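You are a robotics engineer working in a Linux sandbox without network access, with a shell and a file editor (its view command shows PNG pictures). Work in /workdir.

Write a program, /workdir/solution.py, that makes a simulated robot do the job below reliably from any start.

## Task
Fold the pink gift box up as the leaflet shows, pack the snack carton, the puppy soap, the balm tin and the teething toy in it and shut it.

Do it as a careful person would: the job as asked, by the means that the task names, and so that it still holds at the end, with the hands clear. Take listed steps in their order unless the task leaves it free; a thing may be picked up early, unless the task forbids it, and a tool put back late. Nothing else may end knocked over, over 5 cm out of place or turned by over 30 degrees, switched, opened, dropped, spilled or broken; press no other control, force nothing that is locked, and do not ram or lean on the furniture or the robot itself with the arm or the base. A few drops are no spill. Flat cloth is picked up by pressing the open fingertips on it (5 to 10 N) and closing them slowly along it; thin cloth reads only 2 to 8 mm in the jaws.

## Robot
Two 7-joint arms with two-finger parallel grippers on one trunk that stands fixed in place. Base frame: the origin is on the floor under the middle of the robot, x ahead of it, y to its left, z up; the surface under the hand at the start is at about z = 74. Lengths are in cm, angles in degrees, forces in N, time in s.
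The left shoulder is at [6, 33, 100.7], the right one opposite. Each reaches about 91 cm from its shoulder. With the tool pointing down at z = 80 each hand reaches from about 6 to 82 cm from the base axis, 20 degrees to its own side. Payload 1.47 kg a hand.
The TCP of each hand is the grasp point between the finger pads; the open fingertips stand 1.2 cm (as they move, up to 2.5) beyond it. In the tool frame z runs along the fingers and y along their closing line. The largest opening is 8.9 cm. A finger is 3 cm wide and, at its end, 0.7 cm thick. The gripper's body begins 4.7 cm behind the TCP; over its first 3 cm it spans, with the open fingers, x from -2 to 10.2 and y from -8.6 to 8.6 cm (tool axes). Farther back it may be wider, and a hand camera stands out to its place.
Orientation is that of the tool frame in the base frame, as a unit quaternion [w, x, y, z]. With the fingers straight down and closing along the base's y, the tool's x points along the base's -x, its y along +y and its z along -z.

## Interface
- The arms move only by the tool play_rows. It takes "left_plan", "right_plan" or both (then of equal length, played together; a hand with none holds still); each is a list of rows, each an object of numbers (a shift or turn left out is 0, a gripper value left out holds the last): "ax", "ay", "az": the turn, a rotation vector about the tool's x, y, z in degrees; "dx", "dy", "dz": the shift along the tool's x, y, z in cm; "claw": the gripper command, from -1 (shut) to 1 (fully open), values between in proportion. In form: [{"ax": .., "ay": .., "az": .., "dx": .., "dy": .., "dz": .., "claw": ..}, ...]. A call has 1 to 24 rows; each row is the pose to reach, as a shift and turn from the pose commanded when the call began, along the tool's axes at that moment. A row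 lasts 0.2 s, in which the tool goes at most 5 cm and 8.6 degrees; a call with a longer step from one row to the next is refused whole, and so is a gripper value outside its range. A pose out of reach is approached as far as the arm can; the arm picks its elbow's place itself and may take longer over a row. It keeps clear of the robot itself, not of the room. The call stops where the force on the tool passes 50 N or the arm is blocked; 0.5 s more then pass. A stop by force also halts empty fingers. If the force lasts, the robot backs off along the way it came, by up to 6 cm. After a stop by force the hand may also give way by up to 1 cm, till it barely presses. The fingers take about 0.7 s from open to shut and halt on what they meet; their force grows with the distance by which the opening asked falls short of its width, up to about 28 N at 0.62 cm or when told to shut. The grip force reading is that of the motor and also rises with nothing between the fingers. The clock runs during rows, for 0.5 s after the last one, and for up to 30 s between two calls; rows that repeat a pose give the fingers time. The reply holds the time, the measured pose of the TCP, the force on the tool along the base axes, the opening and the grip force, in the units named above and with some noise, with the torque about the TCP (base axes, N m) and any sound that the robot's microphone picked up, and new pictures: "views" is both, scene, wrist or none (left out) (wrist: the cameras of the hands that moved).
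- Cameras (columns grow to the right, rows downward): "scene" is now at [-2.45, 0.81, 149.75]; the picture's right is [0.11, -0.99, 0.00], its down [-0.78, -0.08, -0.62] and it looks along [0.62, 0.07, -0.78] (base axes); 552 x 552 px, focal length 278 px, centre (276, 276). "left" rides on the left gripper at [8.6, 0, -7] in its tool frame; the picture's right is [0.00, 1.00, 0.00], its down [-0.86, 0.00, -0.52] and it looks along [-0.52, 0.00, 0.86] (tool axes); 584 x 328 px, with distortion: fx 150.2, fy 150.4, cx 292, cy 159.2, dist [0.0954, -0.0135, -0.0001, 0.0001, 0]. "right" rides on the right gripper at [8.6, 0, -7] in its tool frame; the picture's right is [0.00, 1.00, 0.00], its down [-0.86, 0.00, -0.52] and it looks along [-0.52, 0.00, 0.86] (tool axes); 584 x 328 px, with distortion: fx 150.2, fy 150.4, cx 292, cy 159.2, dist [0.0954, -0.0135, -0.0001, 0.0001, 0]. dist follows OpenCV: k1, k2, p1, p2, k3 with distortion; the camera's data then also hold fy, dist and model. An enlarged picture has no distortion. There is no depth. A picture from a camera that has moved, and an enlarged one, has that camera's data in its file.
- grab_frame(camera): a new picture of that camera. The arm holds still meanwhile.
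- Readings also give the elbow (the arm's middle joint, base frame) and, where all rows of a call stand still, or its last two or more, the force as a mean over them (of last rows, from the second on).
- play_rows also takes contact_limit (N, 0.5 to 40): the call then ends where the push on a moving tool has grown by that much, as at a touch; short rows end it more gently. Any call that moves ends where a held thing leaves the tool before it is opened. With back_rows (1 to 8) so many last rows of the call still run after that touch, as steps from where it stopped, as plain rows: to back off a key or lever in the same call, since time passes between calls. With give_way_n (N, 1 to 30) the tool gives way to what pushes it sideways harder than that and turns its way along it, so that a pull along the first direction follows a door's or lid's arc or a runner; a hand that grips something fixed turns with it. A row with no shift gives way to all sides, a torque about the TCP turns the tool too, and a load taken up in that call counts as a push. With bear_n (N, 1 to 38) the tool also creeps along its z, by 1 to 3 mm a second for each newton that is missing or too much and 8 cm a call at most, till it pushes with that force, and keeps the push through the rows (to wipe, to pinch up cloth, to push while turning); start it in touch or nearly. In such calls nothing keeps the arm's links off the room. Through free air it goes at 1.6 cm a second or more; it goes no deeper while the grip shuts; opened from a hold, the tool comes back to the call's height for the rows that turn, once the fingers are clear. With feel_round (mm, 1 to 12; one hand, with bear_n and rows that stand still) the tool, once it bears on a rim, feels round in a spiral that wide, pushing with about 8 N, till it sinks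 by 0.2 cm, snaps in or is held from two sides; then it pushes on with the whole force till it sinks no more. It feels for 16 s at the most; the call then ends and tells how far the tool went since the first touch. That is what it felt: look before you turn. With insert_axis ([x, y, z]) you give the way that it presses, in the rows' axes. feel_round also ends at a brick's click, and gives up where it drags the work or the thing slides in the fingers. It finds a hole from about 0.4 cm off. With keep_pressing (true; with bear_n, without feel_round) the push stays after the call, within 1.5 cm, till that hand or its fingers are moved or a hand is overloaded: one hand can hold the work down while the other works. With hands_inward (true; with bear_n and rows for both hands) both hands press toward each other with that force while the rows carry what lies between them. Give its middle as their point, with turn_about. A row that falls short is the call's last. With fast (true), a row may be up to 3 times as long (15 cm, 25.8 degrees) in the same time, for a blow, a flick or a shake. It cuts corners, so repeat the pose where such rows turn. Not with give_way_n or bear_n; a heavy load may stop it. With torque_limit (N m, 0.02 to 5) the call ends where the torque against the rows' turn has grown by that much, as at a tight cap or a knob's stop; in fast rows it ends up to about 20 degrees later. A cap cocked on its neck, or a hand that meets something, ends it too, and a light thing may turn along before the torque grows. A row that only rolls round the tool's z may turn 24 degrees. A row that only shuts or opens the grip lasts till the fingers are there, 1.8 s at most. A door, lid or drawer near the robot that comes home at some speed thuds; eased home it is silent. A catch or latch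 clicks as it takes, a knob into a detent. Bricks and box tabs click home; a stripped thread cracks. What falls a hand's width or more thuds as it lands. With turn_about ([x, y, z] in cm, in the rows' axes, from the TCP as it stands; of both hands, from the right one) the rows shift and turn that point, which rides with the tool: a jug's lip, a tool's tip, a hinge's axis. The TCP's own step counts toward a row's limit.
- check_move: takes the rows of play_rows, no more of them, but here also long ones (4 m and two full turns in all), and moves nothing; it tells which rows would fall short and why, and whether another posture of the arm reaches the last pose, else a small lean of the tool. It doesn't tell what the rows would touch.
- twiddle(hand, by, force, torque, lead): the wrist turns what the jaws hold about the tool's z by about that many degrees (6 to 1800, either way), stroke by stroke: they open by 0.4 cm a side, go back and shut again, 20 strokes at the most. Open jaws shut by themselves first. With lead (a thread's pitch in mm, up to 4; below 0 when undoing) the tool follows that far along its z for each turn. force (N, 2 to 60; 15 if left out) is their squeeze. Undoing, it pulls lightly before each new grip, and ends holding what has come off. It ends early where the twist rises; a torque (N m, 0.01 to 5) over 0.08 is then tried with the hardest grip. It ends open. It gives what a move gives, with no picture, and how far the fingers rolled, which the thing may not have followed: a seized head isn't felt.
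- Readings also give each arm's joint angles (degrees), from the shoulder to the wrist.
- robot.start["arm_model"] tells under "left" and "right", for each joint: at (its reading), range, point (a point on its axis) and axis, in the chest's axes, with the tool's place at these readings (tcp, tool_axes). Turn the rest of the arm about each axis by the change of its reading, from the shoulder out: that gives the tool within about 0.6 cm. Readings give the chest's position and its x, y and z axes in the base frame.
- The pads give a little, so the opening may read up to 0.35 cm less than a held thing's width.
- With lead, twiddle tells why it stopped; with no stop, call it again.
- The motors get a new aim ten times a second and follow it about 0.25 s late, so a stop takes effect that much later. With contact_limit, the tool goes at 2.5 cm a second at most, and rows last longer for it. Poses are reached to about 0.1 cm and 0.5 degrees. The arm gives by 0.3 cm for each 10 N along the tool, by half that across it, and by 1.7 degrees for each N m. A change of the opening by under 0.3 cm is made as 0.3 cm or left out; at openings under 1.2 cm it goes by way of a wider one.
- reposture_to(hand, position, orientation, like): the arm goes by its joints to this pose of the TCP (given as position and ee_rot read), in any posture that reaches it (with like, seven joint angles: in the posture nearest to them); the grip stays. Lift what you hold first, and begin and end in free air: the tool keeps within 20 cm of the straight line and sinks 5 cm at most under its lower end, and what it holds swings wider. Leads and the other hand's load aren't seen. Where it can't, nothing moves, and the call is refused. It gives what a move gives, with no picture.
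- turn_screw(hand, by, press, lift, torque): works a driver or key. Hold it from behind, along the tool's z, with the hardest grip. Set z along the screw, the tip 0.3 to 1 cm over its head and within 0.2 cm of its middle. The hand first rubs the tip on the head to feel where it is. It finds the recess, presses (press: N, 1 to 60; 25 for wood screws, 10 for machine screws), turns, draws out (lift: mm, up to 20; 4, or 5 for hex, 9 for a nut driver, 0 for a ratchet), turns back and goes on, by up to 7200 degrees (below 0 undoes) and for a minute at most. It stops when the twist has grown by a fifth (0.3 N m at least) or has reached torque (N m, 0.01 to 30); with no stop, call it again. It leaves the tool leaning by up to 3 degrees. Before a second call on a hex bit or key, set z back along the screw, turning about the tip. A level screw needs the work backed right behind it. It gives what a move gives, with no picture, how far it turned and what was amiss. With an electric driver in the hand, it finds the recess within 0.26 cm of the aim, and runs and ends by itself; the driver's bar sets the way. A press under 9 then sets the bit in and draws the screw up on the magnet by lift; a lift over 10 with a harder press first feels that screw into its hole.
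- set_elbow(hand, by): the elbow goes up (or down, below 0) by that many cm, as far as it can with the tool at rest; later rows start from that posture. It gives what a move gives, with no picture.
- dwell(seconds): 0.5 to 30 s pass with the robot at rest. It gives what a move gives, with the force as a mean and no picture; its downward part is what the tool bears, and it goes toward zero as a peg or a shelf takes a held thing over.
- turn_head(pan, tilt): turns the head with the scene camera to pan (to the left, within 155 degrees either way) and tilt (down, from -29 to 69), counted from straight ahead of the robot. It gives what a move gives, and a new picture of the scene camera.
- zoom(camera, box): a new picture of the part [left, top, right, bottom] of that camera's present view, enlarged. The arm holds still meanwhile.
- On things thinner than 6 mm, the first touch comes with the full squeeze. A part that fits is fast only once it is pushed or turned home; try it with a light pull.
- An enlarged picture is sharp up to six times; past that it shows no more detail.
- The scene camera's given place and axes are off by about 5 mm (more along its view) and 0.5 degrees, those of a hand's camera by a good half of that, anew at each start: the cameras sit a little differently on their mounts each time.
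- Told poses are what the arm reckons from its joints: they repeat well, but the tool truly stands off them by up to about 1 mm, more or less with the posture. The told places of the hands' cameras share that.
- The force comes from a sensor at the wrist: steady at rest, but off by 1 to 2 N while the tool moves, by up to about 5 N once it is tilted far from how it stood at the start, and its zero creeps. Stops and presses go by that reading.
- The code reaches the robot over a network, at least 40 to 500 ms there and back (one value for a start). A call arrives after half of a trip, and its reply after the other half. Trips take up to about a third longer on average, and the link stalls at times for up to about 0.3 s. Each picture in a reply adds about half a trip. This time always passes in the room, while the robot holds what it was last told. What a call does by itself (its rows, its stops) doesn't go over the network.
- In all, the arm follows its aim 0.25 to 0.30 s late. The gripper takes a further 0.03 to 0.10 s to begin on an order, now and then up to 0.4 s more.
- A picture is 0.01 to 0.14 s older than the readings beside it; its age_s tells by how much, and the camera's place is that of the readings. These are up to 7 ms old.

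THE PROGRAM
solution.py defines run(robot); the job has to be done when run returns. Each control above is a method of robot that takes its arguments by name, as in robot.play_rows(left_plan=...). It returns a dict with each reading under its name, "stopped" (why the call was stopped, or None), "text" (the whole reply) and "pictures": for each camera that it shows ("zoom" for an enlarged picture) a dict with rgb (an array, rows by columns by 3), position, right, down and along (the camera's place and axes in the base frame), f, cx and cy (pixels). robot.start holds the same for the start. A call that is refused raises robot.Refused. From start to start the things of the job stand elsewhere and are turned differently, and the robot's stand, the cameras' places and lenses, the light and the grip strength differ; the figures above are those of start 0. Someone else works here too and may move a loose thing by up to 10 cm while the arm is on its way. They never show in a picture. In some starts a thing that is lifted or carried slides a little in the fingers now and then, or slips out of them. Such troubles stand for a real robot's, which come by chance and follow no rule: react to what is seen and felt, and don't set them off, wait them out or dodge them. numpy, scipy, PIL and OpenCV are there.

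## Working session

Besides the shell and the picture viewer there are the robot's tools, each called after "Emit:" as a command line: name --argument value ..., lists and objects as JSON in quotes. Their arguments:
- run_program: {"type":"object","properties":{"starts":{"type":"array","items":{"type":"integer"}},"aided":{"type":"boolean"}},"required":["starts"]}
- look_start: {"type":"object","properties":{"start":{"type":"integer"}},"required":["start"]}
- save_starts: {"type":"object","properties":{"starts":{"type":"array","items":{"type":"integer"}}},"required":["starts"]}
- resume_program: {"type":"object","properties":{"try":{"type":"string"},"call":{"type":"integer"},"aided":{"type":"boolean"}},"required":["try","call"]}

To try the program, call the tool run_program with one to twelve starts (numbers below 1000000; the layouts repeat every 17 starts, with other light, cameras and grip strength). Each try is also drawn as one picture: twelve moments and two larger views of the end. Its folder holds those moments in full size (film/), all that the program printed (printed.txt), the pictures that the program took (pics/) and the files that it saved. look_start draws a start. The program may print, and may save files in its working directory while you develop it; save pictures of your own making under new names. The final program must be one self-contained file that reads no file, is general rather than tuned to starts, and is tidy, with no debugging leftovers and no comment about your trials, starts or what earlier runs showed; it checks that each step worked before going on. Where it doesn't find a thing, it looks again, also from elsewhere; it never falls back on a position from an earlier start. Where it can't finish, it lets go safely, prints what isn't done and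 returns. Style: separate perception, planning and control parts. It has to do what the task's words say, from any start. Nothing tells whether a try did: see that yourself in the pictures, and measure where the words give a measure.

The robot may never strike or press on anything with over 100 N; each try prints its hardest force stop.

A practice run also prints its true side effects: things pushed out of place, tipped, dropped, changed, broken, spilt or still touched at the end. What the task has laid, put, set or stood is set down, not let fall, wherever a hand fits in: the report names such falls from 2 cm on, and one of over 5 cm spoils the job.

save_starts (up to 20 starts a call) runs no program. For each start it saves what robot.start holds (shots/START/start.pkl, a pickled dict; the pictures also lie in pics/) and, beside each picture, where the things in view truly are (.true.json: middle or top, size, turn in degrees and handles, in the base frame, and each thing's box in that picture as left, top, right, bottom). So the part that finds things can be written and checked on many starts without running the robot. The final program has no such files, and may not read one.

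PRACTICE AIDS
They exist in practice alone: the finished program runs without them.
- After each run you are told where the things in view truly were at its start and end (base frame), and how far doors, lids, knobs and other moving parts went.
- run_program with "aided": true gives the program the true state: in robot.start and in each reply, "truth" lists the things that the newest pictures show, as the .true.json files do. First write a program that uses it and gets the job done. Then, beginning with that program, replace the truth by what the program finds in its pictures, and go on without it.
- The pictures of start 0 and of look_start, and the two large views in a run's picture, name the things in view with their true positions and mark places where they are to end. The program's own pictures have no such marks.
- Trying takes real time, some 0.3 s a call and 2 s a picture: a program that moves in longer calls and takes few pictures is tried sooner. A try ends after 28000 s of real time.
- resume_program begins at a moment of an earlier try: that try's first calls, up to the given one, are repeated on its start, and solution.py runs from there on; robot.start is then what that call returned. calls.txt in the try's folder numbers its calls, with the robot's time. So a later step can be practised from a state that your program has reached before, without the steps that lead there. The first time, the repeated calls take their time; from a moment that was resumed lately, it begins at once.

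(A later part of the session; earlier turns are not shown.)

```bash
cd /workdir && ./mk x1 && python3 tmp/dry.py 1 5 | tail -5 && wc -l src/*.py solution.py && ls runs 2>/dev/null | tail -5; ls
```

```text
1959 solution.py
The gift box is folded, packed and shut.
  calls 392 t 874
start 5
The gift box is folded, packed and shut.
  calls 369 t 817
   111 src/a_geometry.py
   242 src/b_models.py
   377 src/c_perception.py
   315 src/e_planning.py
   811 src/g_control.py
    12 src/h_run.py
  1959 solution.py
  3827 total
056_start49
056_start56
056_start63
057_start56
058_start56
__pycache__
dev
m
mk
pics
runs
shots
solution.py
src
start0
tmp
```

Emit:
run_program --starts '[37,38,58,45,47,48,50,52,60,66]' --aided true

```text
start 37: the program ran to its end; ended at 792 s after 370 calls; force stops 0; side effects: none; picture: runs/059_start37/film.png
truly, at the start (base frame, cm): pink gift box middle [55.9, 21.1, 74.1], turned -101.0 degrees; snack carton middle [67.8, -24.6, 75.8], turned -171.0 degrees; pink gift box inside top [56.3, 21.0, 74.3], turned -101.0 degrees; puppy soap middle [72.7, -30.7, 75.7], turned -164.0 degrees; balm tin middle [70.4, -17.1, 75.7], turned -168.0 degrees; teething toy middle [65.4, -11.6, 75.7], turned -163.0 degrees; gift goods board middle [68.7, -21.3, 74.6], turned -168.0 degrees; pink gift box front wall middle [47.3, 22.7, 74.1], turned to 0.0 degrees (shut 90.0, open 0.0); pink gift box right front ear middle [45.3, 11.8, 74.1], turned to -0.0 degrees (shut 90.0, open 0.0); pink gift box right outer wall middle [53.7, 9.6, 74.1], turned to -0.0 degrees (shut 90.0, open 0.0); pink gift box right wall top middle [53.1, 6.4, 74.1], turned to 0.0 degrees (shut 90.0, open 0.0); pink gift box right inner wall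 middle [52.5, 3.3, 74.1], turned to 0.0 degrees (shut 90.0, open 0.0); pink gift box left front ear middle [49.5, 33.6, 74.1], turned to -0.0 degrees (shut 90.0, open 0.0); pink gift box back wall middle [64.5, 19.4, 74.1], turned to -0.0 degrees (shut 90.0, open 0.0); pink gift box right back ear middle [62.3, 8.6, 74.1], turned to 0.0 degrees (shut 90.0, open 0.0); pink gift box left outer wall middle [58.1, 32.6, 74.1], turned to -0.0 degrees (shut 90.0, open 0.0)
truly, at the end (base frame, cm): pink gift box middle [47.5, 14.1, 74.1], turned -92.0 degrees; snack carton middle [49.6, 10.3, 75.3], turned -2.0 degrees; pink gift box inside top [47.9, 14.1, 74.3], turned -92.0 degrees; puppy soap middle [51.1, 17.4, 75.2], turned -94.0 degrees; balm tin middle [46.8, 18.5, 75.2], turned -150.0 degrees; teething toy middle [44.1, 11.6, 75.2], turned -92.0 degrees; pink gift box left wall top middle [47.8, 22.6, 79.9], turned to 94.2 degrees (shut 90.0, open 0.0); pink gift box left front ear middle [44.5, 22.7, 77.0], turned to 89.5 degrees (shut 90.0, open 0.0); pink gift box left outer wall middle [47.8, 23.0, 77.1], turned to 89.6 degrees (shut 90.0, open 0.0); pink gift box left lid wing middle [47.7, 21.8, 77.7], turned to 91.6 degrees (shut 90.0, open 0.0); pink gift box left inner wall middle [47.8, 22.3, 77.0], turned to 86.0 degrees (shut 90.0, open 0.0); pink gift box right wall top middle [47.2, 5.6, 79.9], turned to 92.5 degrees (shut 90.0, open 0.0); pink gift box left back ear middle [51.0, 22.5, 76.9], turned to 89.5 degrees (shut 90.0, open 0.0); pink gift box right outer wall middle [47.2, 5.3, 77.1], turned to 89.6 degrees (shut 90.0, open 0.0); pink gift box right front ear middle [43.9, 5.7, 77.0], turned to 89.5 degrees (shut 90.0, open 0.0); pink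 gift box right inner wall middle [47.2, 6.0, 77.1], turned to 87.6 degrees (shut 90.0, open 0.0)
truly, parts that move: pink gift box front wall turns from 90 (shut) to 0 (open) degrees: 0 at the start, -0.1 to 151.8 on the way, 89.3 at the end; pink gift box right front ear turns from 90 (shut) to 0 (open) degrees: -0 at the start, -48.4 to 153.8 on the way, 89.5 at the end; pink gift box right outer wall turns from 90 (shut) to 0 (open) degrees: -0 at the start, -0 to 90.5 on the way, 89.6 at the end; pink gift box right wall top turns from 90 (shut) to 0 (open) degrees: 0 at the start, -0.4 to 128 on the way, 92.5 at the end; pink gift box right inner wall turns from 90 (shut) to 0 (open) degrees: 0 at the start, 0 to 110.1 on the way, 87.6 at the end; pink gift box left front ear turns from 90 (shut) to 0 (open) degrees: -0 at the start, -48.4 to 153.3 on the way, 89.5 at the end; pink gift box back wall turns from 90 (shut) to 0 (open) degrees: -0 at the start, -0.8 to 149.6 on the way, 91.1 at the end; pink gift box right back ear turns from 90 (shut) to 0 (open) degrees: 0 at the start, -34.2 to 146.3 on the way, 89.5 at the end
The gift box is folded, packed and shut.

start 38: the program ran to its end; ended at 1036 s after 506 calls; force stops 0; side effects: none; picture: runs/059_start38/film.png
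truly, at the start (base frame, cm): pink gift box middle [55.9, 20.7, 74.1], turned -109.0 degrees; snack carton middle [70.8, -14.6, 75.8], turned 117.0 degrees; pink gift box inside top [56.2, 20.5, 74.3], turned -109.0 degrees; puppy soap middle [66.5, -21.1, 75.7], turned 124.0 degrees; balm tin middle [78.7, -14.7, 75.7], turned 120.0 degrees; teething toy middle [82.5, -8.3, 75.7], turned 125.0 degrees; pink gift box right front ear middle [44.1, 12.9, 74.1], turned to -0.0 degrees (shut 90.0, open 0.0); pink gift box front wall middle [47.6, 23.5, 74.1], turned to 0.0 degrees (shut 90.0, open 0.0); pink gift box right inner wall middle [50.0, 3.4, 74.1], turned to 0.0 degrees (shut 90.0, open 0.0); pink gift box right outer wall middle [52.1, 9.5, 74.1], turned to -0.0 degrees (shut 90.0, open 0.0); pink gift box right wall top middle [51.0, 6.5, 74.1], turned to 0.0 degrees (shut 90.0, open 0.0); pink gift box left front ear middle [51.2, 34.0, 74.1], turned to -0.0 degrees (shut 90.0, open 0.0); gift goods board middle [74.2, -14.4, 74.6], turned 120.0 degrees; pink gift box left outer wall middle [59.6, 31.8, 74.1], turned to -0.0 degrees (shut 90.0, open 0.0); pink gift box right back ear middle [60.5, 7.4, 74.1], turned to 0.0 degrees (shut 90.0, open 0.0); pink gift box back wall middle [64.2, 17.8, 74.1], turned to -0.0 degrees (shut 90.0, open 0.0)
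truly, at the end (base frame, cm): pink gift box middle [48.1, 14.1, 74.1], turned -92.0 degrees; snack carton middle [49.7, 10.3, 75.3], turned 176.0 degrees; pink gift box inside top [48.5, 14.0, 74.3], turned -92.0 degrees; puppy soap middle [51.8, 17.4, 75.2], turned 85.0 degrees; balm tin middle [47.1, 18.3, 75.2], turned 142.0 degrees; pink gift box left wall top middle [48.4, 22.6, 79.9], turned to 94.0 degrees (shut 90.0, open 0.0); pink gift box left front ear middle [45.1, 22.7, 76.9], turned to 89.5 degrees (shut 90.0, open 0.0); pink gift box left outer wall middle [48.4, 22.9, 77.1], turned to 89.6 degrees (shut 90.0, open 0.0); pink gift box left lid wing middle [48.3, 21.7, 77.7], turned to 92.5 degrees (shut 90.0, open 0.0); pink gift box left inner wall middle [48.4, 22.2, 77.1], turned to 86.2 degrees (shut 90.0, open 0.0); pink gift box right wall top middle [47.7, 5.6, 79.9], turned to 93.8 degrees (shut 90.0, open 0.0); pink gift box left back ear middle [51.6, 22.4, 76.9], turned to 89.5 degrees (shut 90.0, open 0.0); pink gift box right outer wall middle [47.7, 5.2, 77.1], turned to 89.6 degrees (shut 90.0, open 0.0); pink gift box right front ear middle [44.4, 5.7, 76.9], turned to 89.5 degrees (shut 90.0, open 0.0); pink gift box right inner wall middle [47.7, 5.9, 77.1], turned to 86.3 degrees (shut 90.0, open 0.0); pink gift box right lid wing middle [47.7, 6.5, 77.7], turned to 92.2 degrees (shut 90.0, open 0.0)
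truly, parts that move: pink gift box right front ear turns from 90 (shut) to 0 (open) degrees: -0 at the start, -48.9 to 150.5 on the way, 89.5 at the end; pink gift box front wall turns from 90 (shut) to 0 (open) degrees: 0 at the start, 0 to 151.9 on the way, 89.6 at the end; pink gift box right inner wall turns from 90 (shut) to 0 (open) degrees: 0 at the start, 0 to 109.8 on the way, 86.3 at the end; pink gift box right outer wall turns from 90 (shut) to 0 (open) degrees: -0 at the start, -0 to 90.5 on the way, 89.6 at the end; pink gift box right wall top turns from 90 (shut) to 0 (open) degrees: 0 at the start, -0.4 to 126.1 on the way, 93.8 at the end; pink gift box left front ear turns from 90 (shut) to 0 (open) degrees: -0 at the start, -48.9 to 153.4 on the way, 89.5 at the end; pink gift box left outer wall turns from 90 (shut) to 0 (open) degrees: -0 at the start, -0 to 90.5 on the way, 89.6 at the end; pink gift box right back ear turns from 90 (shut) to 0 (open) degrees: 0 at the start, -43.6 to 145.7 on the way, 89.5 at the end
The gift box is folded, packed and shut.

start 58: the program ran to its end; ended at 578 s after 273 calls; force stops 0; side effects: none; picture: runs/059_start58/film.png
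truly, at the start (base frame, cm): pink gift box middle [57.5, 24.4, 74.1], turned -43.0 degrees; snack carton middle [60.7, -16.8, 75.8], turned 67.0 degrees; pink gift box inside top [57.8, 24.6, 74.3], turned -43.0 degrees; puppy soap middle [52.9, -17.8, 75.7], turned 74.0 degrees; balm tin middle [65.7, -22.9, 75.7], turned 70.0 degrees; teething toy middle [73.0, -21.6, 75.7], turned 75.0 degrees; pink gift box front wall middle [51.5, 18.0, 74.1], turned to 0.0 degrees (shut 90.0, open 0.0); pink gift box left front ear middle [43.5, 25.7, 74.1], turned to -0.0 degrees (shut 90.0, open 0.0); pink gift box right front ear middle [59.6, 10.4, 74.1], turned to -0.0 degrees (shut 90.0, open 0.0); pink gift box left outer wall middle [48.9, 32.4, 74.1], turned to -0.0 degrees (shut 90.0, open 0.0); pink gift box left wall top middle [46.6, 34.7, 74.1], turned to 0.0 degrees (shut 90.0, open 0.0); pink gift box right outer wall middle [66.0, 16.3, 74.1], turned to -0.0 degrees (shut 90.0, open 0.0); pink gift box left inner wall middle [44.3, 36.8, 74.1], turned to 0.0 degrees (shut 90.0, open 0.0); pink gift box right wall top middle [68.4, 14.0, 74.1], turned to 0.0 degrees (shut 90.0, open 0.0); pink gift box back wall middle [63.5, 30.8, 74.1], turned to -0.0 degrees (shut 90.0, open 0.0); pink gift box right inner wall middle [70.7, 11.9, 74.1], turned to 0.0 degrees (shut 90.0, open 0.0)
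truly, at the end (base frame, cm): pink gift box middle [43.6, 14.2, 74.1], turned -123.0 degrees; snack carton middle [43.1, 10.3, 75.3], turned 148.0 degrees; pink gift box inside top [43.9, 13.9, 74.3], turned -123.0 degrees; puppy soap middle [52.9, -17.8, 75.7], turned 74.0 degrees; balm tin middle [65.7, -22.9, 75.7], turned 70.0 degrees; teething toy middle [73.0, -21.6, 75.7], turned 75.0 degrees; pink gift box tuck flap middle [48.1, 11.2, 94.0], turned to 1.2 degrees (shut 90.0, open 0.0); pink gift box lid middle [48.4, 11.0, 85.7], turned to 0.9 degrees (shut 90.0, open 0.0); pink gift box right lid wing middle [42.9, 2.8, 85.8], turned to 1.5 degrees (shut 90.0, open 0.0); pink gift box right wall top middle [38.9, 7.0, 79.9], turned to 93.9 degrees (shut 90.0, open 0.0); pink gift box left lid wing middle [53.7, 19.3, 85.8], turned to 0.1 degrees (shut 90.0, open 0.0); pink gift box right inner wall middle [39.1, 7.3, 77.1], turned to 86.4 degrees (shut 90.0, open 0.0); pink gift box right outer wall middle [38.7, 6.7, 77.1], turned to 89.6 degrees (shut 90.0, open 0.0); pink gift box left wall top middle [48.2, 21.3, 79.9], turned to 94.4 degrees (shut 90.0, open 0.0); pink gift box right front ear middle [36.1, 8.8, 76.9], turned to 89.5 degrees (shut 90.0, open 0.0); pink gift box front wall middle [38.6, 17.4, 77.0], turned to 89.4 degrees (shut 90.0, open 0.0)
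truly, parts that move: pink gift box front wall turns from 90 (shut) to 0 (open) degrees: 0 at the start, -0.1 to 152.7 on the way, 89.4 at the end; pink gift box left front ear turns from 90 (shut) to 0 (open) degrees: -0 at the start, -51.5 to 153.1 on the way, 89.5 at the end; pink gift box right front ear turns from 90 (shut) to 0 (open) degrees: -0 at the start, -51.5 to 152.6 on the way, 89.5 at the end; pink gift box left outer wall turns from 90 (shut) to 0 (open) degrees: -0 at the start, -0 to 90.4 on the way, 89.6 at the end; pink gift box left wall top turns from 90 (shut) to 0 (open) degrees: 0 at the start, 0 to 126.5 on the way, 94.4 at the end; pink gift box right outer wall turns from 90 (shut) to 0 (open) degrees: -0 at the start, -0 to 90.5 on the way, 89.6 at the end; pink gift box left inner wall turns from 90 (shut) to 0 (open) degrees: 0 at the start, 0 to 109.3 on the way, 86.1 at the end; pink gift box right wall top turns from 90 (shut) to 0 (open) degrees: 0 at the start, -0.4 to 126.1 on the way, 93.9 at the end
Not done: pack the goods, shut the box (could not bring the box back into place).

start 45: the program ran to its end; ended at 852 s after 371 calls; force stops 0; side effects: none; picture: runs/059_start45/film.png
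truly, at the start (base frame, cm): pink gift box middle [55.6, 21.8, 74.1], turned -101.0 degrees; snack carton middle [71.7, -17.2, 75.8], turned 72.0 degrees; pink gift box inside top [56.0, 21.7, 74.3], turned -101.0 degrees; puppy soap middle [64.0, -18.7, 75.7], turned 79.0 degrees; balm tin middle [77.2, -22.8, 75.7], turned 75.0 degrees; teething toy middle [84.4, -20.8, 75.7], turned 80.0 degrees; gift goods board middle [74.2, -19.4, 74.6], turned 75.0 degrees; pink gift box right front ear middle [44.9, 12.6, 74.1], turned to -0.0 degrees (shut 90.0, open 0.0); pink gift box front wall middle [47.0, 23.5, 74.1], turned to 0.0 degrees (shut 90.0, open 0.0); pink gift box right outer wall middle [53.3, 10.2, 74.1], turned to -0.0 degrees (shut 90.0, open 0.0); pink gift box right wall top middle [52.6, 7.1, 74.1], turned to 0.0 degrees (shut 90.0, open 0.0); pink gift box right inner wall middle [52.0, 4.0, 74.1], turned to 0.0 degrees (shut 90.0, open 0.0); pink gift box left front ear middle [49.2, 34.4, 74.1], turned to -0.0 degrees (shut 90.0, open 0.0); pink gift box right back ear middle [61.9, 9.2, 74.1], turned to 0.0 degrees (shut 90.0, open 0.0); pink gift box back wall middle [64.2, 20.0, 74.1], turned to -0.0 degrees (shut 90.0, open 0.0); pink gift box left outer wall middle [57.9, 33.3, 74.1], turned to -0.0 degrees (shut 90.0, open 0.0)
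truly, at the end (base frame, cm): pink gift box middle [48.1, 13.9, 74.1], turned -92.0 degrees; snack carton middle [50.1, 10.1, 75.3], turned -3.0 degrees; pink gift box inside top [48.5, 13.9, 74.3], turned -92.0 degrees; puppy soap middle [51.9, 17.3, 75.2], turned 87.0 degrees; balm tin middle [47.3, 17.9, 75.2], turned 102.0 degrees; teething toy middle [44.5, 11.3, 75.2], turned 89.0 degrees; pink gift box left wall top middle [48.4, 22.5, 79.9], turned to 94.3 degrees (shut 90.0, open 0.0); pink gift box left front ear middle [45.1, 22.6, 76.9], turned to 89.5 degrees (shut 90.0, open 0.0); pink gift box left outer wall middle [48.4, 22.8, 77.1], turned to 89.6 degrees (shut 90.0, open 0.0); pink gift box left lid wing middle [48.4, 21.6, 77.6], turned to 91.8 degrees (shut 90.0, open 0.0); pink gift box left inner wall middle [48.4, 22.1, 77.0], turned to 85.9 degrees (shut 90.0, open 0.0); pink gift box right wall top middle [47.7, 5.4, 79.9], turned to 93.8 degrees (shut 90.0, open 0.0); pink gift box left back ear middle [51.7, 22.3, 76.9], turned to 89.5 degrees (shut 90.0, open 0.0); pink gift box right outer wall middle [47.7, 5.1, 77.1], turned to 89.6 degrees (shut 90.0, open 0.0); pink gift box right front ear middle [44.4, 5.6, 76.9], turned to 89.5 degrees (shut 90.0, open 0.0); pink gift box right inner wall middle [47.7, 5.8, 77.1], turned to 86.3 degrees (shut 90.0, open 0.0)
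truly, parts that move: pink gift box right front ear turns from 90 (shut) to 0 (open) degrees: -0 at the start, -50.4 to 151.3 on the way, 89.5 at the end; pink gift box front wall turns from 90 (shut) to 0 (open) degrees: 0 at the start, 0 to 152.4 on the way, 89.8 at the end; pink gift box right outer wall turns from 90 (shut) to 0 (open) degrees: -0 at the start, -0 to 90.5 on the way, 89.6 at the end; pink gift box right wall top turns from 90 (shut) to 0 (open) degrees: 0 at the start, -0.4 to 127.3 on the way, 93.8 at the end; pink gift box right inner wall turns from 90 (shut) to 0 (open) degrees: 0 at the start, 0 to 109.9 on the way, 86.3 at the end; pink gift box left front ear turns from 90 (shut) to 0 (open) degrees: -0 at the start, -50.4 to 153.2 on the way, 89.5 at the end; pink gift box right back ear turns from 90 (shut) to 0 (open) degrees: 0 at the start, -45.2 to 147.3 on the way, 89.5 at the end; pink gift box back wall turns from 90 (shut) to 0 (open) degrees: -0 at the start, -0.6 to 152.5 on the way, 90.1 at the end
The gift box is folded, packed and shut.

start 47: the program ran to its end; ended at 923 s after 376 calls; force stops 0; side effects: none; picture: runs/059_start47/film.png
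truly, at the start (base frame, cm): pink gift box middle [63.2, 24.5, 74.1], turned -90.0 degrees; snack carton middle [67.6, -28.5, 75.8], turned -145.0 degrees; pink gift box inside top [63.6, 24.5, 74.3], turned -90.0 degrees; puppy soap middle [74.7, -31.9, 75.7], turned -138.0 degrees; balm tin middle [66.5, -20.7, 75.7], turned -142.0 degrees; teething toy middle [59.6, -18.0, 75.7], turned -137.0 degrees; pink gift box right front ear middle [54.6, 13.3, 74.1], turned to -0.0 degrees (shut 90.0, open 0.0); pink gift box front wall middle [54.4, 24.4, 74.1], turned to 0.0 degrees (shut 90.0, open 0.0); pink gift box right outer wall middle [63.3, 12.7, 74.1], turned to -0.0 degrees (shut 90.0, open 0.0); pink gift box left front ear middle [54.4, 35.5, 74.1], turned to -0.0 degrees (shut 90.0, open 0.0); pink gift box right wall top middle [63.3, 9.5, 74.1], turned to 0.0 degrees (shut 90.0, open 0.0); pink gift box right inner wall middle [63.3, 6.3, 74.1], turned to 0.0 degrees (shut 90.0, open 0.0); pink gift box left outer wall middle [63.1, 36.2, 74.1], turned to -0.0 degrees (shut 90.0, open 0.0); pink gift box right back ear middle [71.9, 13.4, 74.1], turned to 0.0 degrees (shut 90.0, open 0.0); pink gift box back wall middle [72.0, 24.5, 74.1], turned to -0.0 degrees (shut 90.0, open 0.0); pink gift box left wall top middle [63.0, 39.4, 74.1], turned to 0.0 degrees (shut 90.0, open 0.0)
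truly, at the end (base frame, cm): pink gift box middle [52.5, 13.9, 74.1], turned -92.0 degrees; snack carton middle [54.2, 9.9, 75.3], turned -2.0 degrees; pink gift box inside top [52.9, 13.8, 74.3], turned -92.0 degrees; puppy soap middle [55.9, 17.1, 75.2], turned -93.0 degrees; balm tin middle [51.5, 18.0, 75.2], turned -108.0 degrees; teething toy middle [48.9, 11.3, 75.2], turned -93.0 degrees; pink gift box left wall top middle [52.8, 22.4, 79.9], turned to 94.3 degrees (shut 90.0, open 0.0); pink gift box left front ear middle [49.5, 22.5, 76.9], turned to 89.5 degrees (shut 90.0, open 0.0); pink gift box left lid wing middle [52.7, 21.5, 77.8], turned to 92.8 degrees (shut 90.0, open 0.0); pink gift box left outer wall middle [52.8, 22.7, 77.1], turned to 89.6 degrees (shut 90.0, open 0.0); pink gift box left inner wall middle [52.8, 22.0, 77.0], turned to 85.8 degrees (shut 90.0, open 0.0); pink gift box right wall top middle [52.2, 5.3, 79.9], turned to 93.9 degrees (shut 90.0, open 0.0); pink gift box left back ear middle [56.0, 22.3, 76.9], turned to 89.5 degrees (shut 90.0, open 0.0); pink gift box right outer wall middle [52.2, 5.0, 77.1], turned to 89.6 degrees (shut 90.0, open 0.0); pink gift box right front ear middle [48.9, 5.5, 76.9], turned to 89.5 degrees (shut 90.0, open 0.0); pink gift box right inner wall middle [52.2, 5.7, 77.1], turned to 86.2 degrees (shut 90.0, open 0.0)
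truly, parts that move: pink gift box right front ear turns from 90 (shut) to 0 (open) degrees: -0 at the start, -46 to 153.6 on the way, 89.5 at the end; pink gift box front wall turns from 90 (shut) to 0 (open) degrees: 0 at the start, -0.4 to 151.2 on the way, 89.4 at the end; pink gift box right outer wall turns from 90 (shut) to 0 (open) degrees: -0 at the start, -0 to 90.5 on the way, 89.6 at the end; pink gift box left front ear turns from 90 (shut) to 0 (open) degrees: -0 at the start, -46 to 153.3 on the way, 89.5 at the end; pink gift box right wall top turns from 90 (shut) to 0 (open) degrees: 0 at the start, -0.4 to 127.6 on the way, 93.9 at the end; pink gift box right inner wall turns from 90 (shut) to 0 (open) degrees: 0 at the start, 0 to 109.5 on the way, 86.2 at the end; pink gift box left outer wall turns from 90 (shut) to 0 (open) degrees: -0 at the start, -0 to 90.4 on the way, 89.6 at the end; pink gift box right back ear turns from 90 (shut) to 0 (open) degrees: 0 at the start, -37.1 to 147.6 on the way, 89.5 at the end
The gift box is folded, packed and shut.

start 48: the program ran to its end; ended at 847 s after 366 calls; force stops 0; side effects: none; picture: runs/059_start48/film.png
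truly, at the start (base frame, cm): pink gift box middle [57.8, 22.8, 74.1], turned -108.0 degrees; snack carton middle [66.6, -18.4, 75.8], turned -127.0 degrees; pink gift box inside top [58.2, 22.7, 74.3], turned -108.0 degrees; puppy soap middle [74.4, -19.4, 75.7], turned -120.0 degrees; balm tin middle [63.3, -11.2, 75.7], turned -124.0 degrees; teething toy middle [55.9, -10.7, 75.7], turned -119.0 degrees; pink gift box right front ear middle [46.1, 14.9, 74.1], turned to -0.0 degrees (shut 90.0, open 0.0); pink gift box front wall middle [49.4, 25.5, 74.1], turned to 0.0 degrees (shut 90.0, open 0.0); pink gift box right outer wall middle [54.2, 11.6, 74.1], turned to -0.0 degrees (shut 90.0, open 0.0); pink gift box right wall top middle [53.2, 8.5, 74.1], turned to 0.0 degrees (shut 90.0, open 0.0); pink gift box right inner wall middle [52.2, 5.5, 74.1], turned to 0.0 degrees (shut 90.0, open 0.0); pink gift box right back ear middle [62.6, 9.5, 74.1], turned to 0.0 degrees (shut 90.0, open 0.0); pink gift box left front ear middle [53.0, 36.0, 74.1], turned to -0.0 degrees (shut 90.0, open 0.0); pink gift box back wall middle [66.2, 20.1, 74.1], turned to -0.0 degrees (shut 90.0, open 0.0); pink gift box left outer wall middle [61.4, 34.0, 74.1], turned to -0.0 degrees (shut 90.0, open 0.0); pink gift box left wall top middle [62.4, 37.0, 74.1], turned to 0.0 degrees (shut 90.0, open 0.0)
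truly, at the end (base frame, cm): pink gift box middle [48.0, 14.1, 74.1], turned -92.0 degrees; snack carton middle [50.1, 10.4, 75.3], turned -2.0 degrees; pink gift box inside top [48.4, 14.1, 74.3], turned -92.0 degrees; puppy soap middle [51.8, 17.6, 75.2], turned -93.0 degrees; balm tin middle [47.1, 18.4, 75.2], turned -107.0 degrees; teething toy middle [44.8, 11.7, 75.2], turned -92.0 degrees; pink gift box left wall top middle [48.3, 22.6, 79.9], turned to 94.6 degrees (shut 90.0, open 0.0); pink gift box left front ear middle [45.0, 22.7, 76.9], turned to 89.5 degrees (shut 90.0, open 0.0); pink gift box left outer wall middle [48.3, 23.0, 77.1], turned to 89.6 degrees (shut 90.0, open 0.0); pink gift box left lid wing middle [48.3, 21.7, 77.6], turned to 92.5 degrees (shut 90.0, open 0.0); pink gift box left inner wall middle [48.3, 22.3, 77.0], turned to 85.5 degrees (shut 90.0, open 0.0); pink gift box right wall top middle [47.8, 5.6, 79.9], turned to 93.8 degrees (shut 90.0, open 0.0); pink gift box left back ear middle [51.5, 22.5, 76.9], turned to 89.5 degrees (shut 90.0, open 0.0); pink gift box right outer wall middle [47.8, 5.3, 77.1], turned to 89.6 degrees (shut 90.0, open 0.0); pink gift box right front ear middle [44.5, 5.7, 76.9], turned to 89.5 degrees (shut 90.0, open 0.0); pink gift box right inner wall middle [47.8, 5.9, 77.1], turned to 86.3 degrees (shut 90.0, open 0.0)
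truly, parts that move: pink gift box right front ear turns from 90 (shut) to 0 (open) degrees: -0 at the start, -49.3 to 151.5 on the way, 89.5 at the end; pink gift box front wall turns from 90 (shut) to 0 (open) degrees: 0 at the start, 0 to 152 on the way, 89.6 at the end; pink gift box right outer wall turns from 90 (shut) to 0 (open) degrees: -0 at the start, -0 to 90.5 on the way, 89.6 at the end; pink gift box right wall top turns from 90 (shut) to 0 (open) degrees: 0 at the start, -0.4 to 125.8 on the way, 93.8 at the end; pink gift box right inner wall turns from 90 (shut) to 0 (open) degrees: 0 at the start, 0 to 109.7 on the way, 86.3 at the end; pink gift box right back ear turns from 90 (shut) to 0 (open) degrees: 0 at the start, -40.9 to 148.8 on the way, 89.5 at the end; pink gift box left front ear turns from 90 (shut) to 0 (open) degrees: -0 at the start, -49.3 to 151.9 on the way, 89.5 at the end; pink gift box back wall turns from 90 (shut) to 0 (open) degrees: -0 at the start, -0.5 to 151.3 on the way, 90.8 at the end
The gift box is folded, packed and shut.

start 50: the program ran to its end; ended at 814 s after 365 calls; force stops 0; side effects: none; picture: runs/059_start50/film.png
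truly, at the start (base frame, cm): pink gift box middle [58.9, 27.9, 74.1], turned -104.0 degrees; snack carton middle [58.5, -15.0, 75.8], turned -108.0 degrees; pink gift box inside top [59.3, 27.8, 74.3], turned -104.0 degrees; puppy soap middle [66.1, -13.4, 75.7], turned -101.0 degrees; balm tin middle [52.9, -9.4, 75.7], turned -105.0 degrees; teething toy middle [45.8, -11.3, 75.7], turned -100.0 degrees; pink gift box right front ear middle [47.8, 19.2, 74.1], turned to -0.0 degrees (shut 90.0, open 0.0); pink gift box front wall middle [50.3, 30.0, 74.1], turned to 0.0 degrees (shut 90.0, open 0.0); pink gift box right outer wall middle [56.1, 16.5, 74.1], turned to -0.0 degrees (shut 90.0, open 0.0); pink gift box right wall top middle [55.3, 13.3, 74.1], turned to 0.0 degrees (shut 90.0, open 0.0); gift goods board middle [55.9, -12.8, 74.6], turned -105.0 degrees; pink gift box right inner wall middle [54.6, 10.3, 74.1], turned to 0.0 degrees (shut 90.0, open 0.0); pink gift box left front ear middle [53.1, 40.7, 74.1], turned to -0.0 degrees (shut 90.0, open 0.0); pink gift box right back ear middle [64.7, 15.1, 74.1], turned to 0.0 degrees (shut 90.0, open 0.0); pink gift box back wall middle [67.4, 25.8, 74.1], turned to -0.0 degrees (shut 90.0, open 0.0); pink gift box left outer wall middle [61.6, 39.3, 74.1], turned to -0.0 degrees (shut 90.0, open 0.0)
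truly, at the end (base frame, cm): pink gift box middle [47.6, 22.2, 74.1], turned -93.0 degrees; snack carton middle [49.5, 18.4, 75.3], turned -4.0 degrees; pink gift box inside top [48.0, 22.1, 74.3], turned -93.0 degrees; puppy soap middle [51.5, 25.6, 75.2], turned -94.0 degrees; balm tin middle [46.8, 26.6, 75.2], turned -99.0 degrees; teething toy middle [44.3, 19.8, 75.2], turned -93.0 degrees; pink gift box left wall top middle [48.1, 30.7, 79.9], turned to 93.2 degrees (shut 90.0, open 0.0); pink gift box left front ear middle [44.8, 30.8, 77.0], turned to 89.5 degrees (shut 90.0, open 0.0); pink gift box left lid wing middle [48.0, 29.8, 77.8], turned to 92.2 degrees (shut 90.0, open 0.0); pink gift box left outer wall middle [48.1, 31.0, 77.1], turned to 89.6 degrees (shut 90.0, open 0.0); pink gift box left inner wall middle [48.1, 30.3, 77.1], turned to 87.0 degrees (shut 90.0, open 0.0); pink gift box right wall top middle [47.2, 13.7, 79.9], turned to 93.8 degrees (shut 90.0, open 0.0); gift goods board middle [56.0, -12.7, 74.6], turned -105.0 degrees; pink gift box left back ear middle [51.3, 30.5, 76.9], turned to 89.5 degrees (shut 90.0, open 0.0); pink gift box right outer wall middle [47.2, 13.3, 77.1], turned to 89.6 degrees (shut 90.0, open 0.0); pink gift box right front ear middle [43.9, 13.8, 77.0], turned to 89.5 degrees (shut 90.0, open 0.0)
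truly, parts that move: pink gift box right front ear turns from 90 (shut) to 0 (open) degrees: -0 at the start, -50.2 to 153.1 on the way, 89.5 at the end; pink gift box front wall turns from 90 (shut) to 0 (open) degrees: 0 at the start, -0.3 to 152.3 on the way, 89.3 at the end; pink gift box right outer wall turns from 90 (shut) to 0 (open) degrees: -0 at the start, -0 to 90.5 on the way, 89.6 at the end; pink gift box right wall top turns from 90 (shut) to 0 (open) degrees: 0 at the start, -0.4 to 126.5 on the way, 93.8 at the end; pink gift box right inner wall turns from 90 (shut) to 0 (open) degrees: 0 at the start, 0 to 109.8 on the way, 86.3 at the end; pink gift box left front ear turns from 90 (shut) to 0 (open) degrees: -0 at the start, -50.2 to 154.6 on the way, 89.5 at the end; pink gift box right back ear turns from 90 (shut) to 0 (open) degrees: 0 at the start, -27.8 to 147.8 on the way, 89.5 at the end; pink gift box back wall turns from 90 (shut) to 0 (open) degrees: -0 at the start, -0.8 to 148.1 on the way, 91.1 at the end
The gift box is folded, packed and shut.

start 52: the program ran to its end; ended at 871 s after 394 calls; force stops 0; side effects: none; picture: runs/059_start52/film.png
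truly, at the start (base frame, cm): pink gift box middle [65.4, 27.5, 74.1], turned 42.0 degrees; snack carton middle [74.3, -18.3, 75.8], turned -79.0 degrees; pink gift box inside top [65.1, 27.8, 74.3], turned 42.0 degrees; puppy soap middle [80.2, -13.2, 75.7], turned -72.0 degrees; balm tin middle [66.7, -16.2, 75.7], turned -76.0 degrees; teething toy middle [61.5, -21.3, 75.7], turned -71.0 degrees; pink gift box left back ear middle [51.3, 26.6, 74.1], turned to 0.0 degrees (shut 90.0, open 0.0); pink gift box left inner wall middle [51.8, 15.4, 74.1], turned to 0.0 degrees (shut 90.0, open 0.0); pink gift box left wall top middle [54.2, 17.6, 74.1], turned to 0.0 degrees (shut 90.0, open 0.0); pink gift box left lid wing middle [46.4, 34.1, 74.1], turned to 0.0 degrees (shut 90.0, open 0.0); pink gift box left outer wall middle [56.6, 19.7, 74.1], turned to -0.0 degrees (shut 90.0, open 0.0); pink gift box back wall middle [59.5, 34.1, 74.1], turned to -0.0 degrees (shut 90.0, open 0.0); pink gift box lid middle [53.8, 40.6, 74.1], turned to -0.0 degrees (shut 90.0, open 0.0); pink gift box left front ear middle [62.8, 13.7, 74.1], turned to -0.0 degrees (shut 90.0, open 0.0); pink gift box tuck flap middle [48.3, 46.7, 74.1], turned to 0.0 degrees (shut 90.0, open 0.0); pink gift box front wall middle [71.2, 21.0, 74.1], turned to 0.0 degrees (shut 90.0, open 0.0)
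truly, at the end (base frame, cm): pink gift box middle [57.9, 13.8, 74.1], turned -92.0 degrees; snack carton middle [59.6, 10.0, 75.3], turned -4.0 degrees; pink gift box inside top [58.3, 13.7, 74.3], turned -92.0 degrees; puppy soap middle [61.3, 17.1, 75.2], turned -94.0 degrees; balm tin middle [57.1, 18.2, 75.2], turned -56.0 degrees; teething toy middle [54.4, 11.4, 75.2], turned 87.0 degrees; pink gift box left wall top middle [58.2, 22.3, 79.9], turned to 94.4 degrees (shut 90.0, open 0.0); pink gift box left front ear middle [54.9, 22.4, 76.9], turned to 89.5 degrees (shut 90.0, open 0.0); pink gift box left lid wing middle [58.1, 21.4, 77.8], turned to 92.0 degrees (shut 90.0, open 0.0); pink gift box left outer wall middle [58.2, 22.6, 77.1], turned to 89.6 degrees (shut 90.0, open 0.0); pink gift box left inner wall middle [58.2, 21.9, 77.0], turned to 85.8 degrees (shut 90.0, open 0.0); pink gift box right wall top middle [57.5, 5.2, 79.9], turned to 93.9 degrees (shut 90.0, open 0.0); pink gift box left back ear middle [61.5, 22.1, 76.9], turned to 89.5 degrees (shut 90.0, open 0.0); pink gift box right outer wall middle [57.5, 4.9, 77.1], turned to 89.6 degrees (shut 90.0, open 0.0); pink gift box right front ear middle [54.2, 5.4, 76.9], turned to 89.5 degrees (shut 90.0, open 0.0); pink gift box right inner wall middle [57.5, 5.6, 77.1], turned to 86.3 degrees (shut 90.0, open 0.0)
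truly, parts that move: pink gift box left back ear turns from 90 (shut) to 0 (open) degrees: 0 at the start, -27.8 to 149.8 on the way, 89.5 at the end; pink gift box left inner wall turns from 90 (shut) to 0 (open) degrees: 0 at the start, 0 to 109.7 on the way, 85.8 at the end; pink gift box left wall top turns from 90 (shut) to 0 (open) degrees: 0 at the start, 0 to 128.4 on the way, 94.4 at the end; pink gift box left lid wing turns from 90 (shut) to 0 (open) degrees: 0 at the start, 0 to 172 on the way, 92 at the end; pink gift box left outer wall turns from 90 (shut) to 0 (open) degrees: -0 at the start, -0 to 90.4 on the way, 89.6 at the end; pink gift box back wall turns from 90 (shut) to 0 (open) degrees: -0 at the start, -0.8 to 147.9 on the way, 91 at the end; pink gift box lid turns from 90 (shut) to 0 (open) degrees: -0 at the start, -2.6 to 89.6 on the way, 89.6 at the end; pink gift box left front ear turns from 90 (shut) to 0 (open) degrees: -0 at the start, -49.3 to 150.5 on the way, 89.5 at the end
The gift box is folded, packed and shut.

start 60: the program ran to its end; ended at 1027 s after 409 calls; force stops 0; side effects: none; picture: runs/059_start60/film.png
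truly, at the start (base frame, cm): pink gift box middle [49.4, 33.3, 74.1], turned -90.0 degrees; snack carton middle [69.6, -18.5, 75.8], turned -154.0 degrees; pink gift box inside top [49.8, 33.3, 74.3], turned -90.0 degrees; puppy soap middle [76.1, -23.0, 75.7], turned -147.0 degrees; balm tin middle [69.9, -10.7, 75.7], turned -151.0 degrees; teething toy middle [63.6, -6.8, 75.7], turned -146.0 degrees; pink gift box right outer wall middle [49.4, 21.5, 74.1], turned to -0.0 degrees (shut 90.0, open 0.0); pink gift box right wall top middle [49.4, 18.3, 74.1], turned to 0.0 degrees (shut 90.0, open 0.0); pink gift box right front ear middle [40.7, 22.2, 74.1], turned to -0.0 degrees (shut 90.0, open 0.0); pink gift box right inner wall middle [49.4, 15.1, 74.1], turned to 0.0 degrees (shut 90.0, open 0.0); pink gift box right back ear middle [58.1, 22.1, 74.1], turned to 0.0 degrees (shut 90.0, open 0.0); pink gift box front wall middle [40.7, 33.3, 74.1], turned to -0.0 degrees (shut 90.0, open 0.0); pink gift box back wall middle [58.3, 33.2, 74.1], turned to -0.0 degrees (shut 90.0, open 0.0); gift goods board middle [69.5, -15.2, 74.6], turned -151.0 degrees; pink gift box right lid wing middle [67.0, 23.4, 74.1], turned to 0.0 degrees (shut 90.0, open 0.0); pink gift box left outer wall middle [49.5, 45.0, 74.1], turned to -0.0 degrees (shut 90.0, open 0.0)
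truly, at the end (base frame, cm): pink gift box middle [48.5, 14.0, 74.1], turned -91.0 degrees; snack carton middle [50.6, 10.2, 75.3], turned -1.0 degrees; pink gift box inside top [48.9, 14.0, 74.3], turned -91.0 degrees; puppy soap middle [52.3, 17.4, 75.2], turned -92.0 degrees; balm tin middle [47.7, 18.4, 75.2], turned -129.0 degrees; teething toy middle [45.4, 11.5, 75.2], turned -91.0 degrees; pink gift box left wall top middle [48.7, 22.6, 79.9], turned to 94.6 degrees (shut 90.0, open 0.0); pink gift box left front ear middle [45.4, 22.6, 76.9], turned to 89.5 degrees (shut 90.0, open 0.0); pink gift box left outer wall middle [48.7, 22.9, 77.1], turned to 89.6 degrees (shut 90.0, open 0.0); pink gift box left lid wing middle [48.7, 21.6, 77.7], turned to 92.9 degrees (shut 90.0, open 0.0); pink gift box left inner wall middle [48.7, 22.2, 77.0], turned to 85.5 degrees (shut 90.0, open 0.0); pink gift box right wall top middle [48.3, 5.5, 79.9], turned to 93.8 degrees (shut 90.0, open 0.0); pink gift box left back ear middle [52.0, 22.5, 76.9], turned to 89.5 degrees (shut 90.0, open 0.0); pink gift box right outer wall middle [48.3, 5.2, 77.1], turned to 89.6 degrees (shut 90.0, open 0.0); pink gift box right front ear middle [45.0, 5.6, 76.9], turned to 89.5 degrees (shut 90.0, open 0.0); pink gift box right inner wall middle [48.3, 5.9, 77.1], turned to 86.3 degrees (shut 90.0, open 0.0)
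truly, parts that move: pink gift box right outer wall turns from 90 (shut) to 0 (open) degrees: -0 at the start, -0 to 90.5 on the way, 89.6 at the end; pink gift box right wall top turns from 90 (shut) to 0 (open) degrees: 0 at the start, -0.4 to 126.9 on the way, 93.8 at the end; pink gift box right front ear turns from 90 (shut) to 0 (open) degrees: -0 at the start, -52.1 to 151.7 on the way, 89.5 at the end; pink gift box right inner wall turns from 90 (shut) to 0 (open) degrees: 0 at the start, 0 to 109.6 on the way, 86.3 at the end; pink gift box right back ear turns from 90 (shut) to 0 (open) degrees: 0 at the start, -44.9 to 148.6 on the way, 89.5 at the end; pink gift box front wall turns from 90 (shut) to 0 (open) degrees: -0 at the start, -0.1 to 152.8 on the way, 89.8 at the end; pink gift box back wall turns from 90 (shut) to 0 (open) degrees: -0 at the start, -0.5 to 152.3 on the way, 90.6 at the end; pink gift box right lid wing turns from 90 (shut) to 0 (open) degrees: 0 at the start, -0.9 to 172 on the way, 93 at the end
The gift box is folded, packed and shut.

start 66: the program ran to its end; ended at 923 s after 397 calls; force stops 0; side effects: none; picture: runs/059_start66/film.png
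truly, at the start (base frame, cm): pink gift box middle [57.6, 15.4, 74.1], turned -3.0 degrees; snack carton middle [76.7, -15.9, 75.8], turned -86.0 degrees; pink gift box inside top [57.7, 15.8, 74.3], turned -3.0 degrees; puppy soap middle [83.2, -11.5, 75.7], turned -79.0 degrees; balm tin middle [69.5, -12.7, 75.7], turned -83.0 degrees; teething toy middle [63.6, -17.2, 75.7], turned -78.0 degrees; pink gift box left wall top middle [42.7, 16.2, 74.1], turned to -0.0 degrees (shut 90.0, open 0.0); pink gift box left inner wall middle [39.5, 16.3, 74.1], turned to -0.0 degrees (shut 90.0, open 0.0); pink gift box left outer wall middle [45.9, 16.0, 74.1], turned to -0.0 degrees (shut 90.0, open 0.0); pink gift box left back ear middle [47.0, 24.6, 74.1], turned to 0.0 degrees (shut 90.0, open 0.0); pink gift box left front ear middle [46.1, 7.3, 74.1], turned to -0.0 degrees (shut 90.0, open 0.0); pink gift box left lid wing middle [48.7, 33.4, 74.1], turned to 0.0 degrees (shut 90.0, open 0.0); pink gift box back wall middle [58.1, 24.2, 74.1], turned to -0.0 degrees (shut 90.0, open 0.0); pink gift box front wall middle [57.2, 6.6, 74.1], turned to 0.0 degrees (shut 90.0, open 0.0); pink gift box lid middle [58.5, 32.8, 74.1], turned to -0.0 degrees (shut 90.0, open 0.0); pink gift box right back ear middle [69.2, 23.5, 74.1], turned to 0.0 degrees (shut 90.0, open 0.0)
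truly, at the end (base frame, cm): pink gift box middle [47.7, 14.2, 74.1], turned -92.0 degrees; snack carton middle [49.8, 10.1, 75.3], turned 178.0 degrees; pink gift box inside top [48.1, 14.2, 74.3], turned -92.0 degrees; balm tin middle [46.8, 18.3, 75.2], turned -65.0 degrees; teething toy middle [44.3, 11.5, 75.2], turned 88.0 degrees; pink gift box left wall top middle [48.0, 22.7, 79.9], turned to 94.5 degrees (shut 90.0, open 0.0); pink gift box left front ear middle [44.7, 22.8, 77.0], turned to 89.5 degrees (shut 90.0, open 0.0); pink gift box left outer wall middle [48.0, 23.0, 77.1], turned to 89.6 degrees (shut 90.0, open 0.0); pink gift box left lid wing middle [48.0, 21.8, 77.7], turned to 92.4 degrees (shut 90.0, open 0.0); pink gift box left inner wall middle [48.0, 22.3, 77.0], turned to 85.7 degrees (shut 90.0, open 0.0); pink gift box right wall top middle [47.4, 5.7, 79.9], turned to 93.6 degrees (shut 90.0, open 0.0); pink gift box left back ear middle [51.2, 22.6, 76.9], turned to 89.5 degrees (shut 90.0, open 0.0); pink gift box right outer wall middle [47.4, 5.3, 77.1], turned to 89.6 degrees (shut 90.0, open 0.0); pink gift box right front ear middle [44.1, 5.8, 77.0], turned to 89.5 degrees (shut 90.0, open 0.0); pink gift box right inner wall middle [47.4, 6.0, 77.1], turned to 86.1 degrees (shut 90.0, open 0.0); pink gift box right lid wing middle [47.4, 6.6, 77.7], turned to 92.2 degrees (shut 90.0, open 0.0)
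truly, parts that move: pink gift box left wall top turns from 90 (shut) to 0 (open) degrees: -0 at the start, -0 to 128.6 on the way, 94.5 at the end; pink gift box left inner wall turns from 90 (shut) to 0 (open) degrees: -0 at the start, -0 to 109.2 on the way, 85.7 at the end; pink gift box left outer wall turns from 90 (shut) to 0 (open) degrees: -0 at the start, -0 to 90.4 on the way, 89.6 at the end; pink gift box left back ear turns from 90 (shut) to 0 (open) degrees: 0 at the start, -33.8 to 150.1 on the way, 89.5 at the end; pink gift box left front ear turns from 90 (shut) to 0 (open) degrees: -0 at the start, -49.8 to 152.6 on the way, 89.5 at the end; pink gift box left lid wing turns from 90 (shut) to 0 (open) degrees: 0 at the start, 0 to 172 on the way, 92.4 at the end; pink gift box back wall turns from 90 (shut) to 0 (open) degrees: -0 at the start, -1 to 149.5 on the way, 91.1 at the end; pink gift box front wall turns from 90 (shut) to 0 (open) degrees: 0 at the start, -0.3 to 152.2 on the way, 89.3 at the end
The gift box is folded, packed and shut.
```

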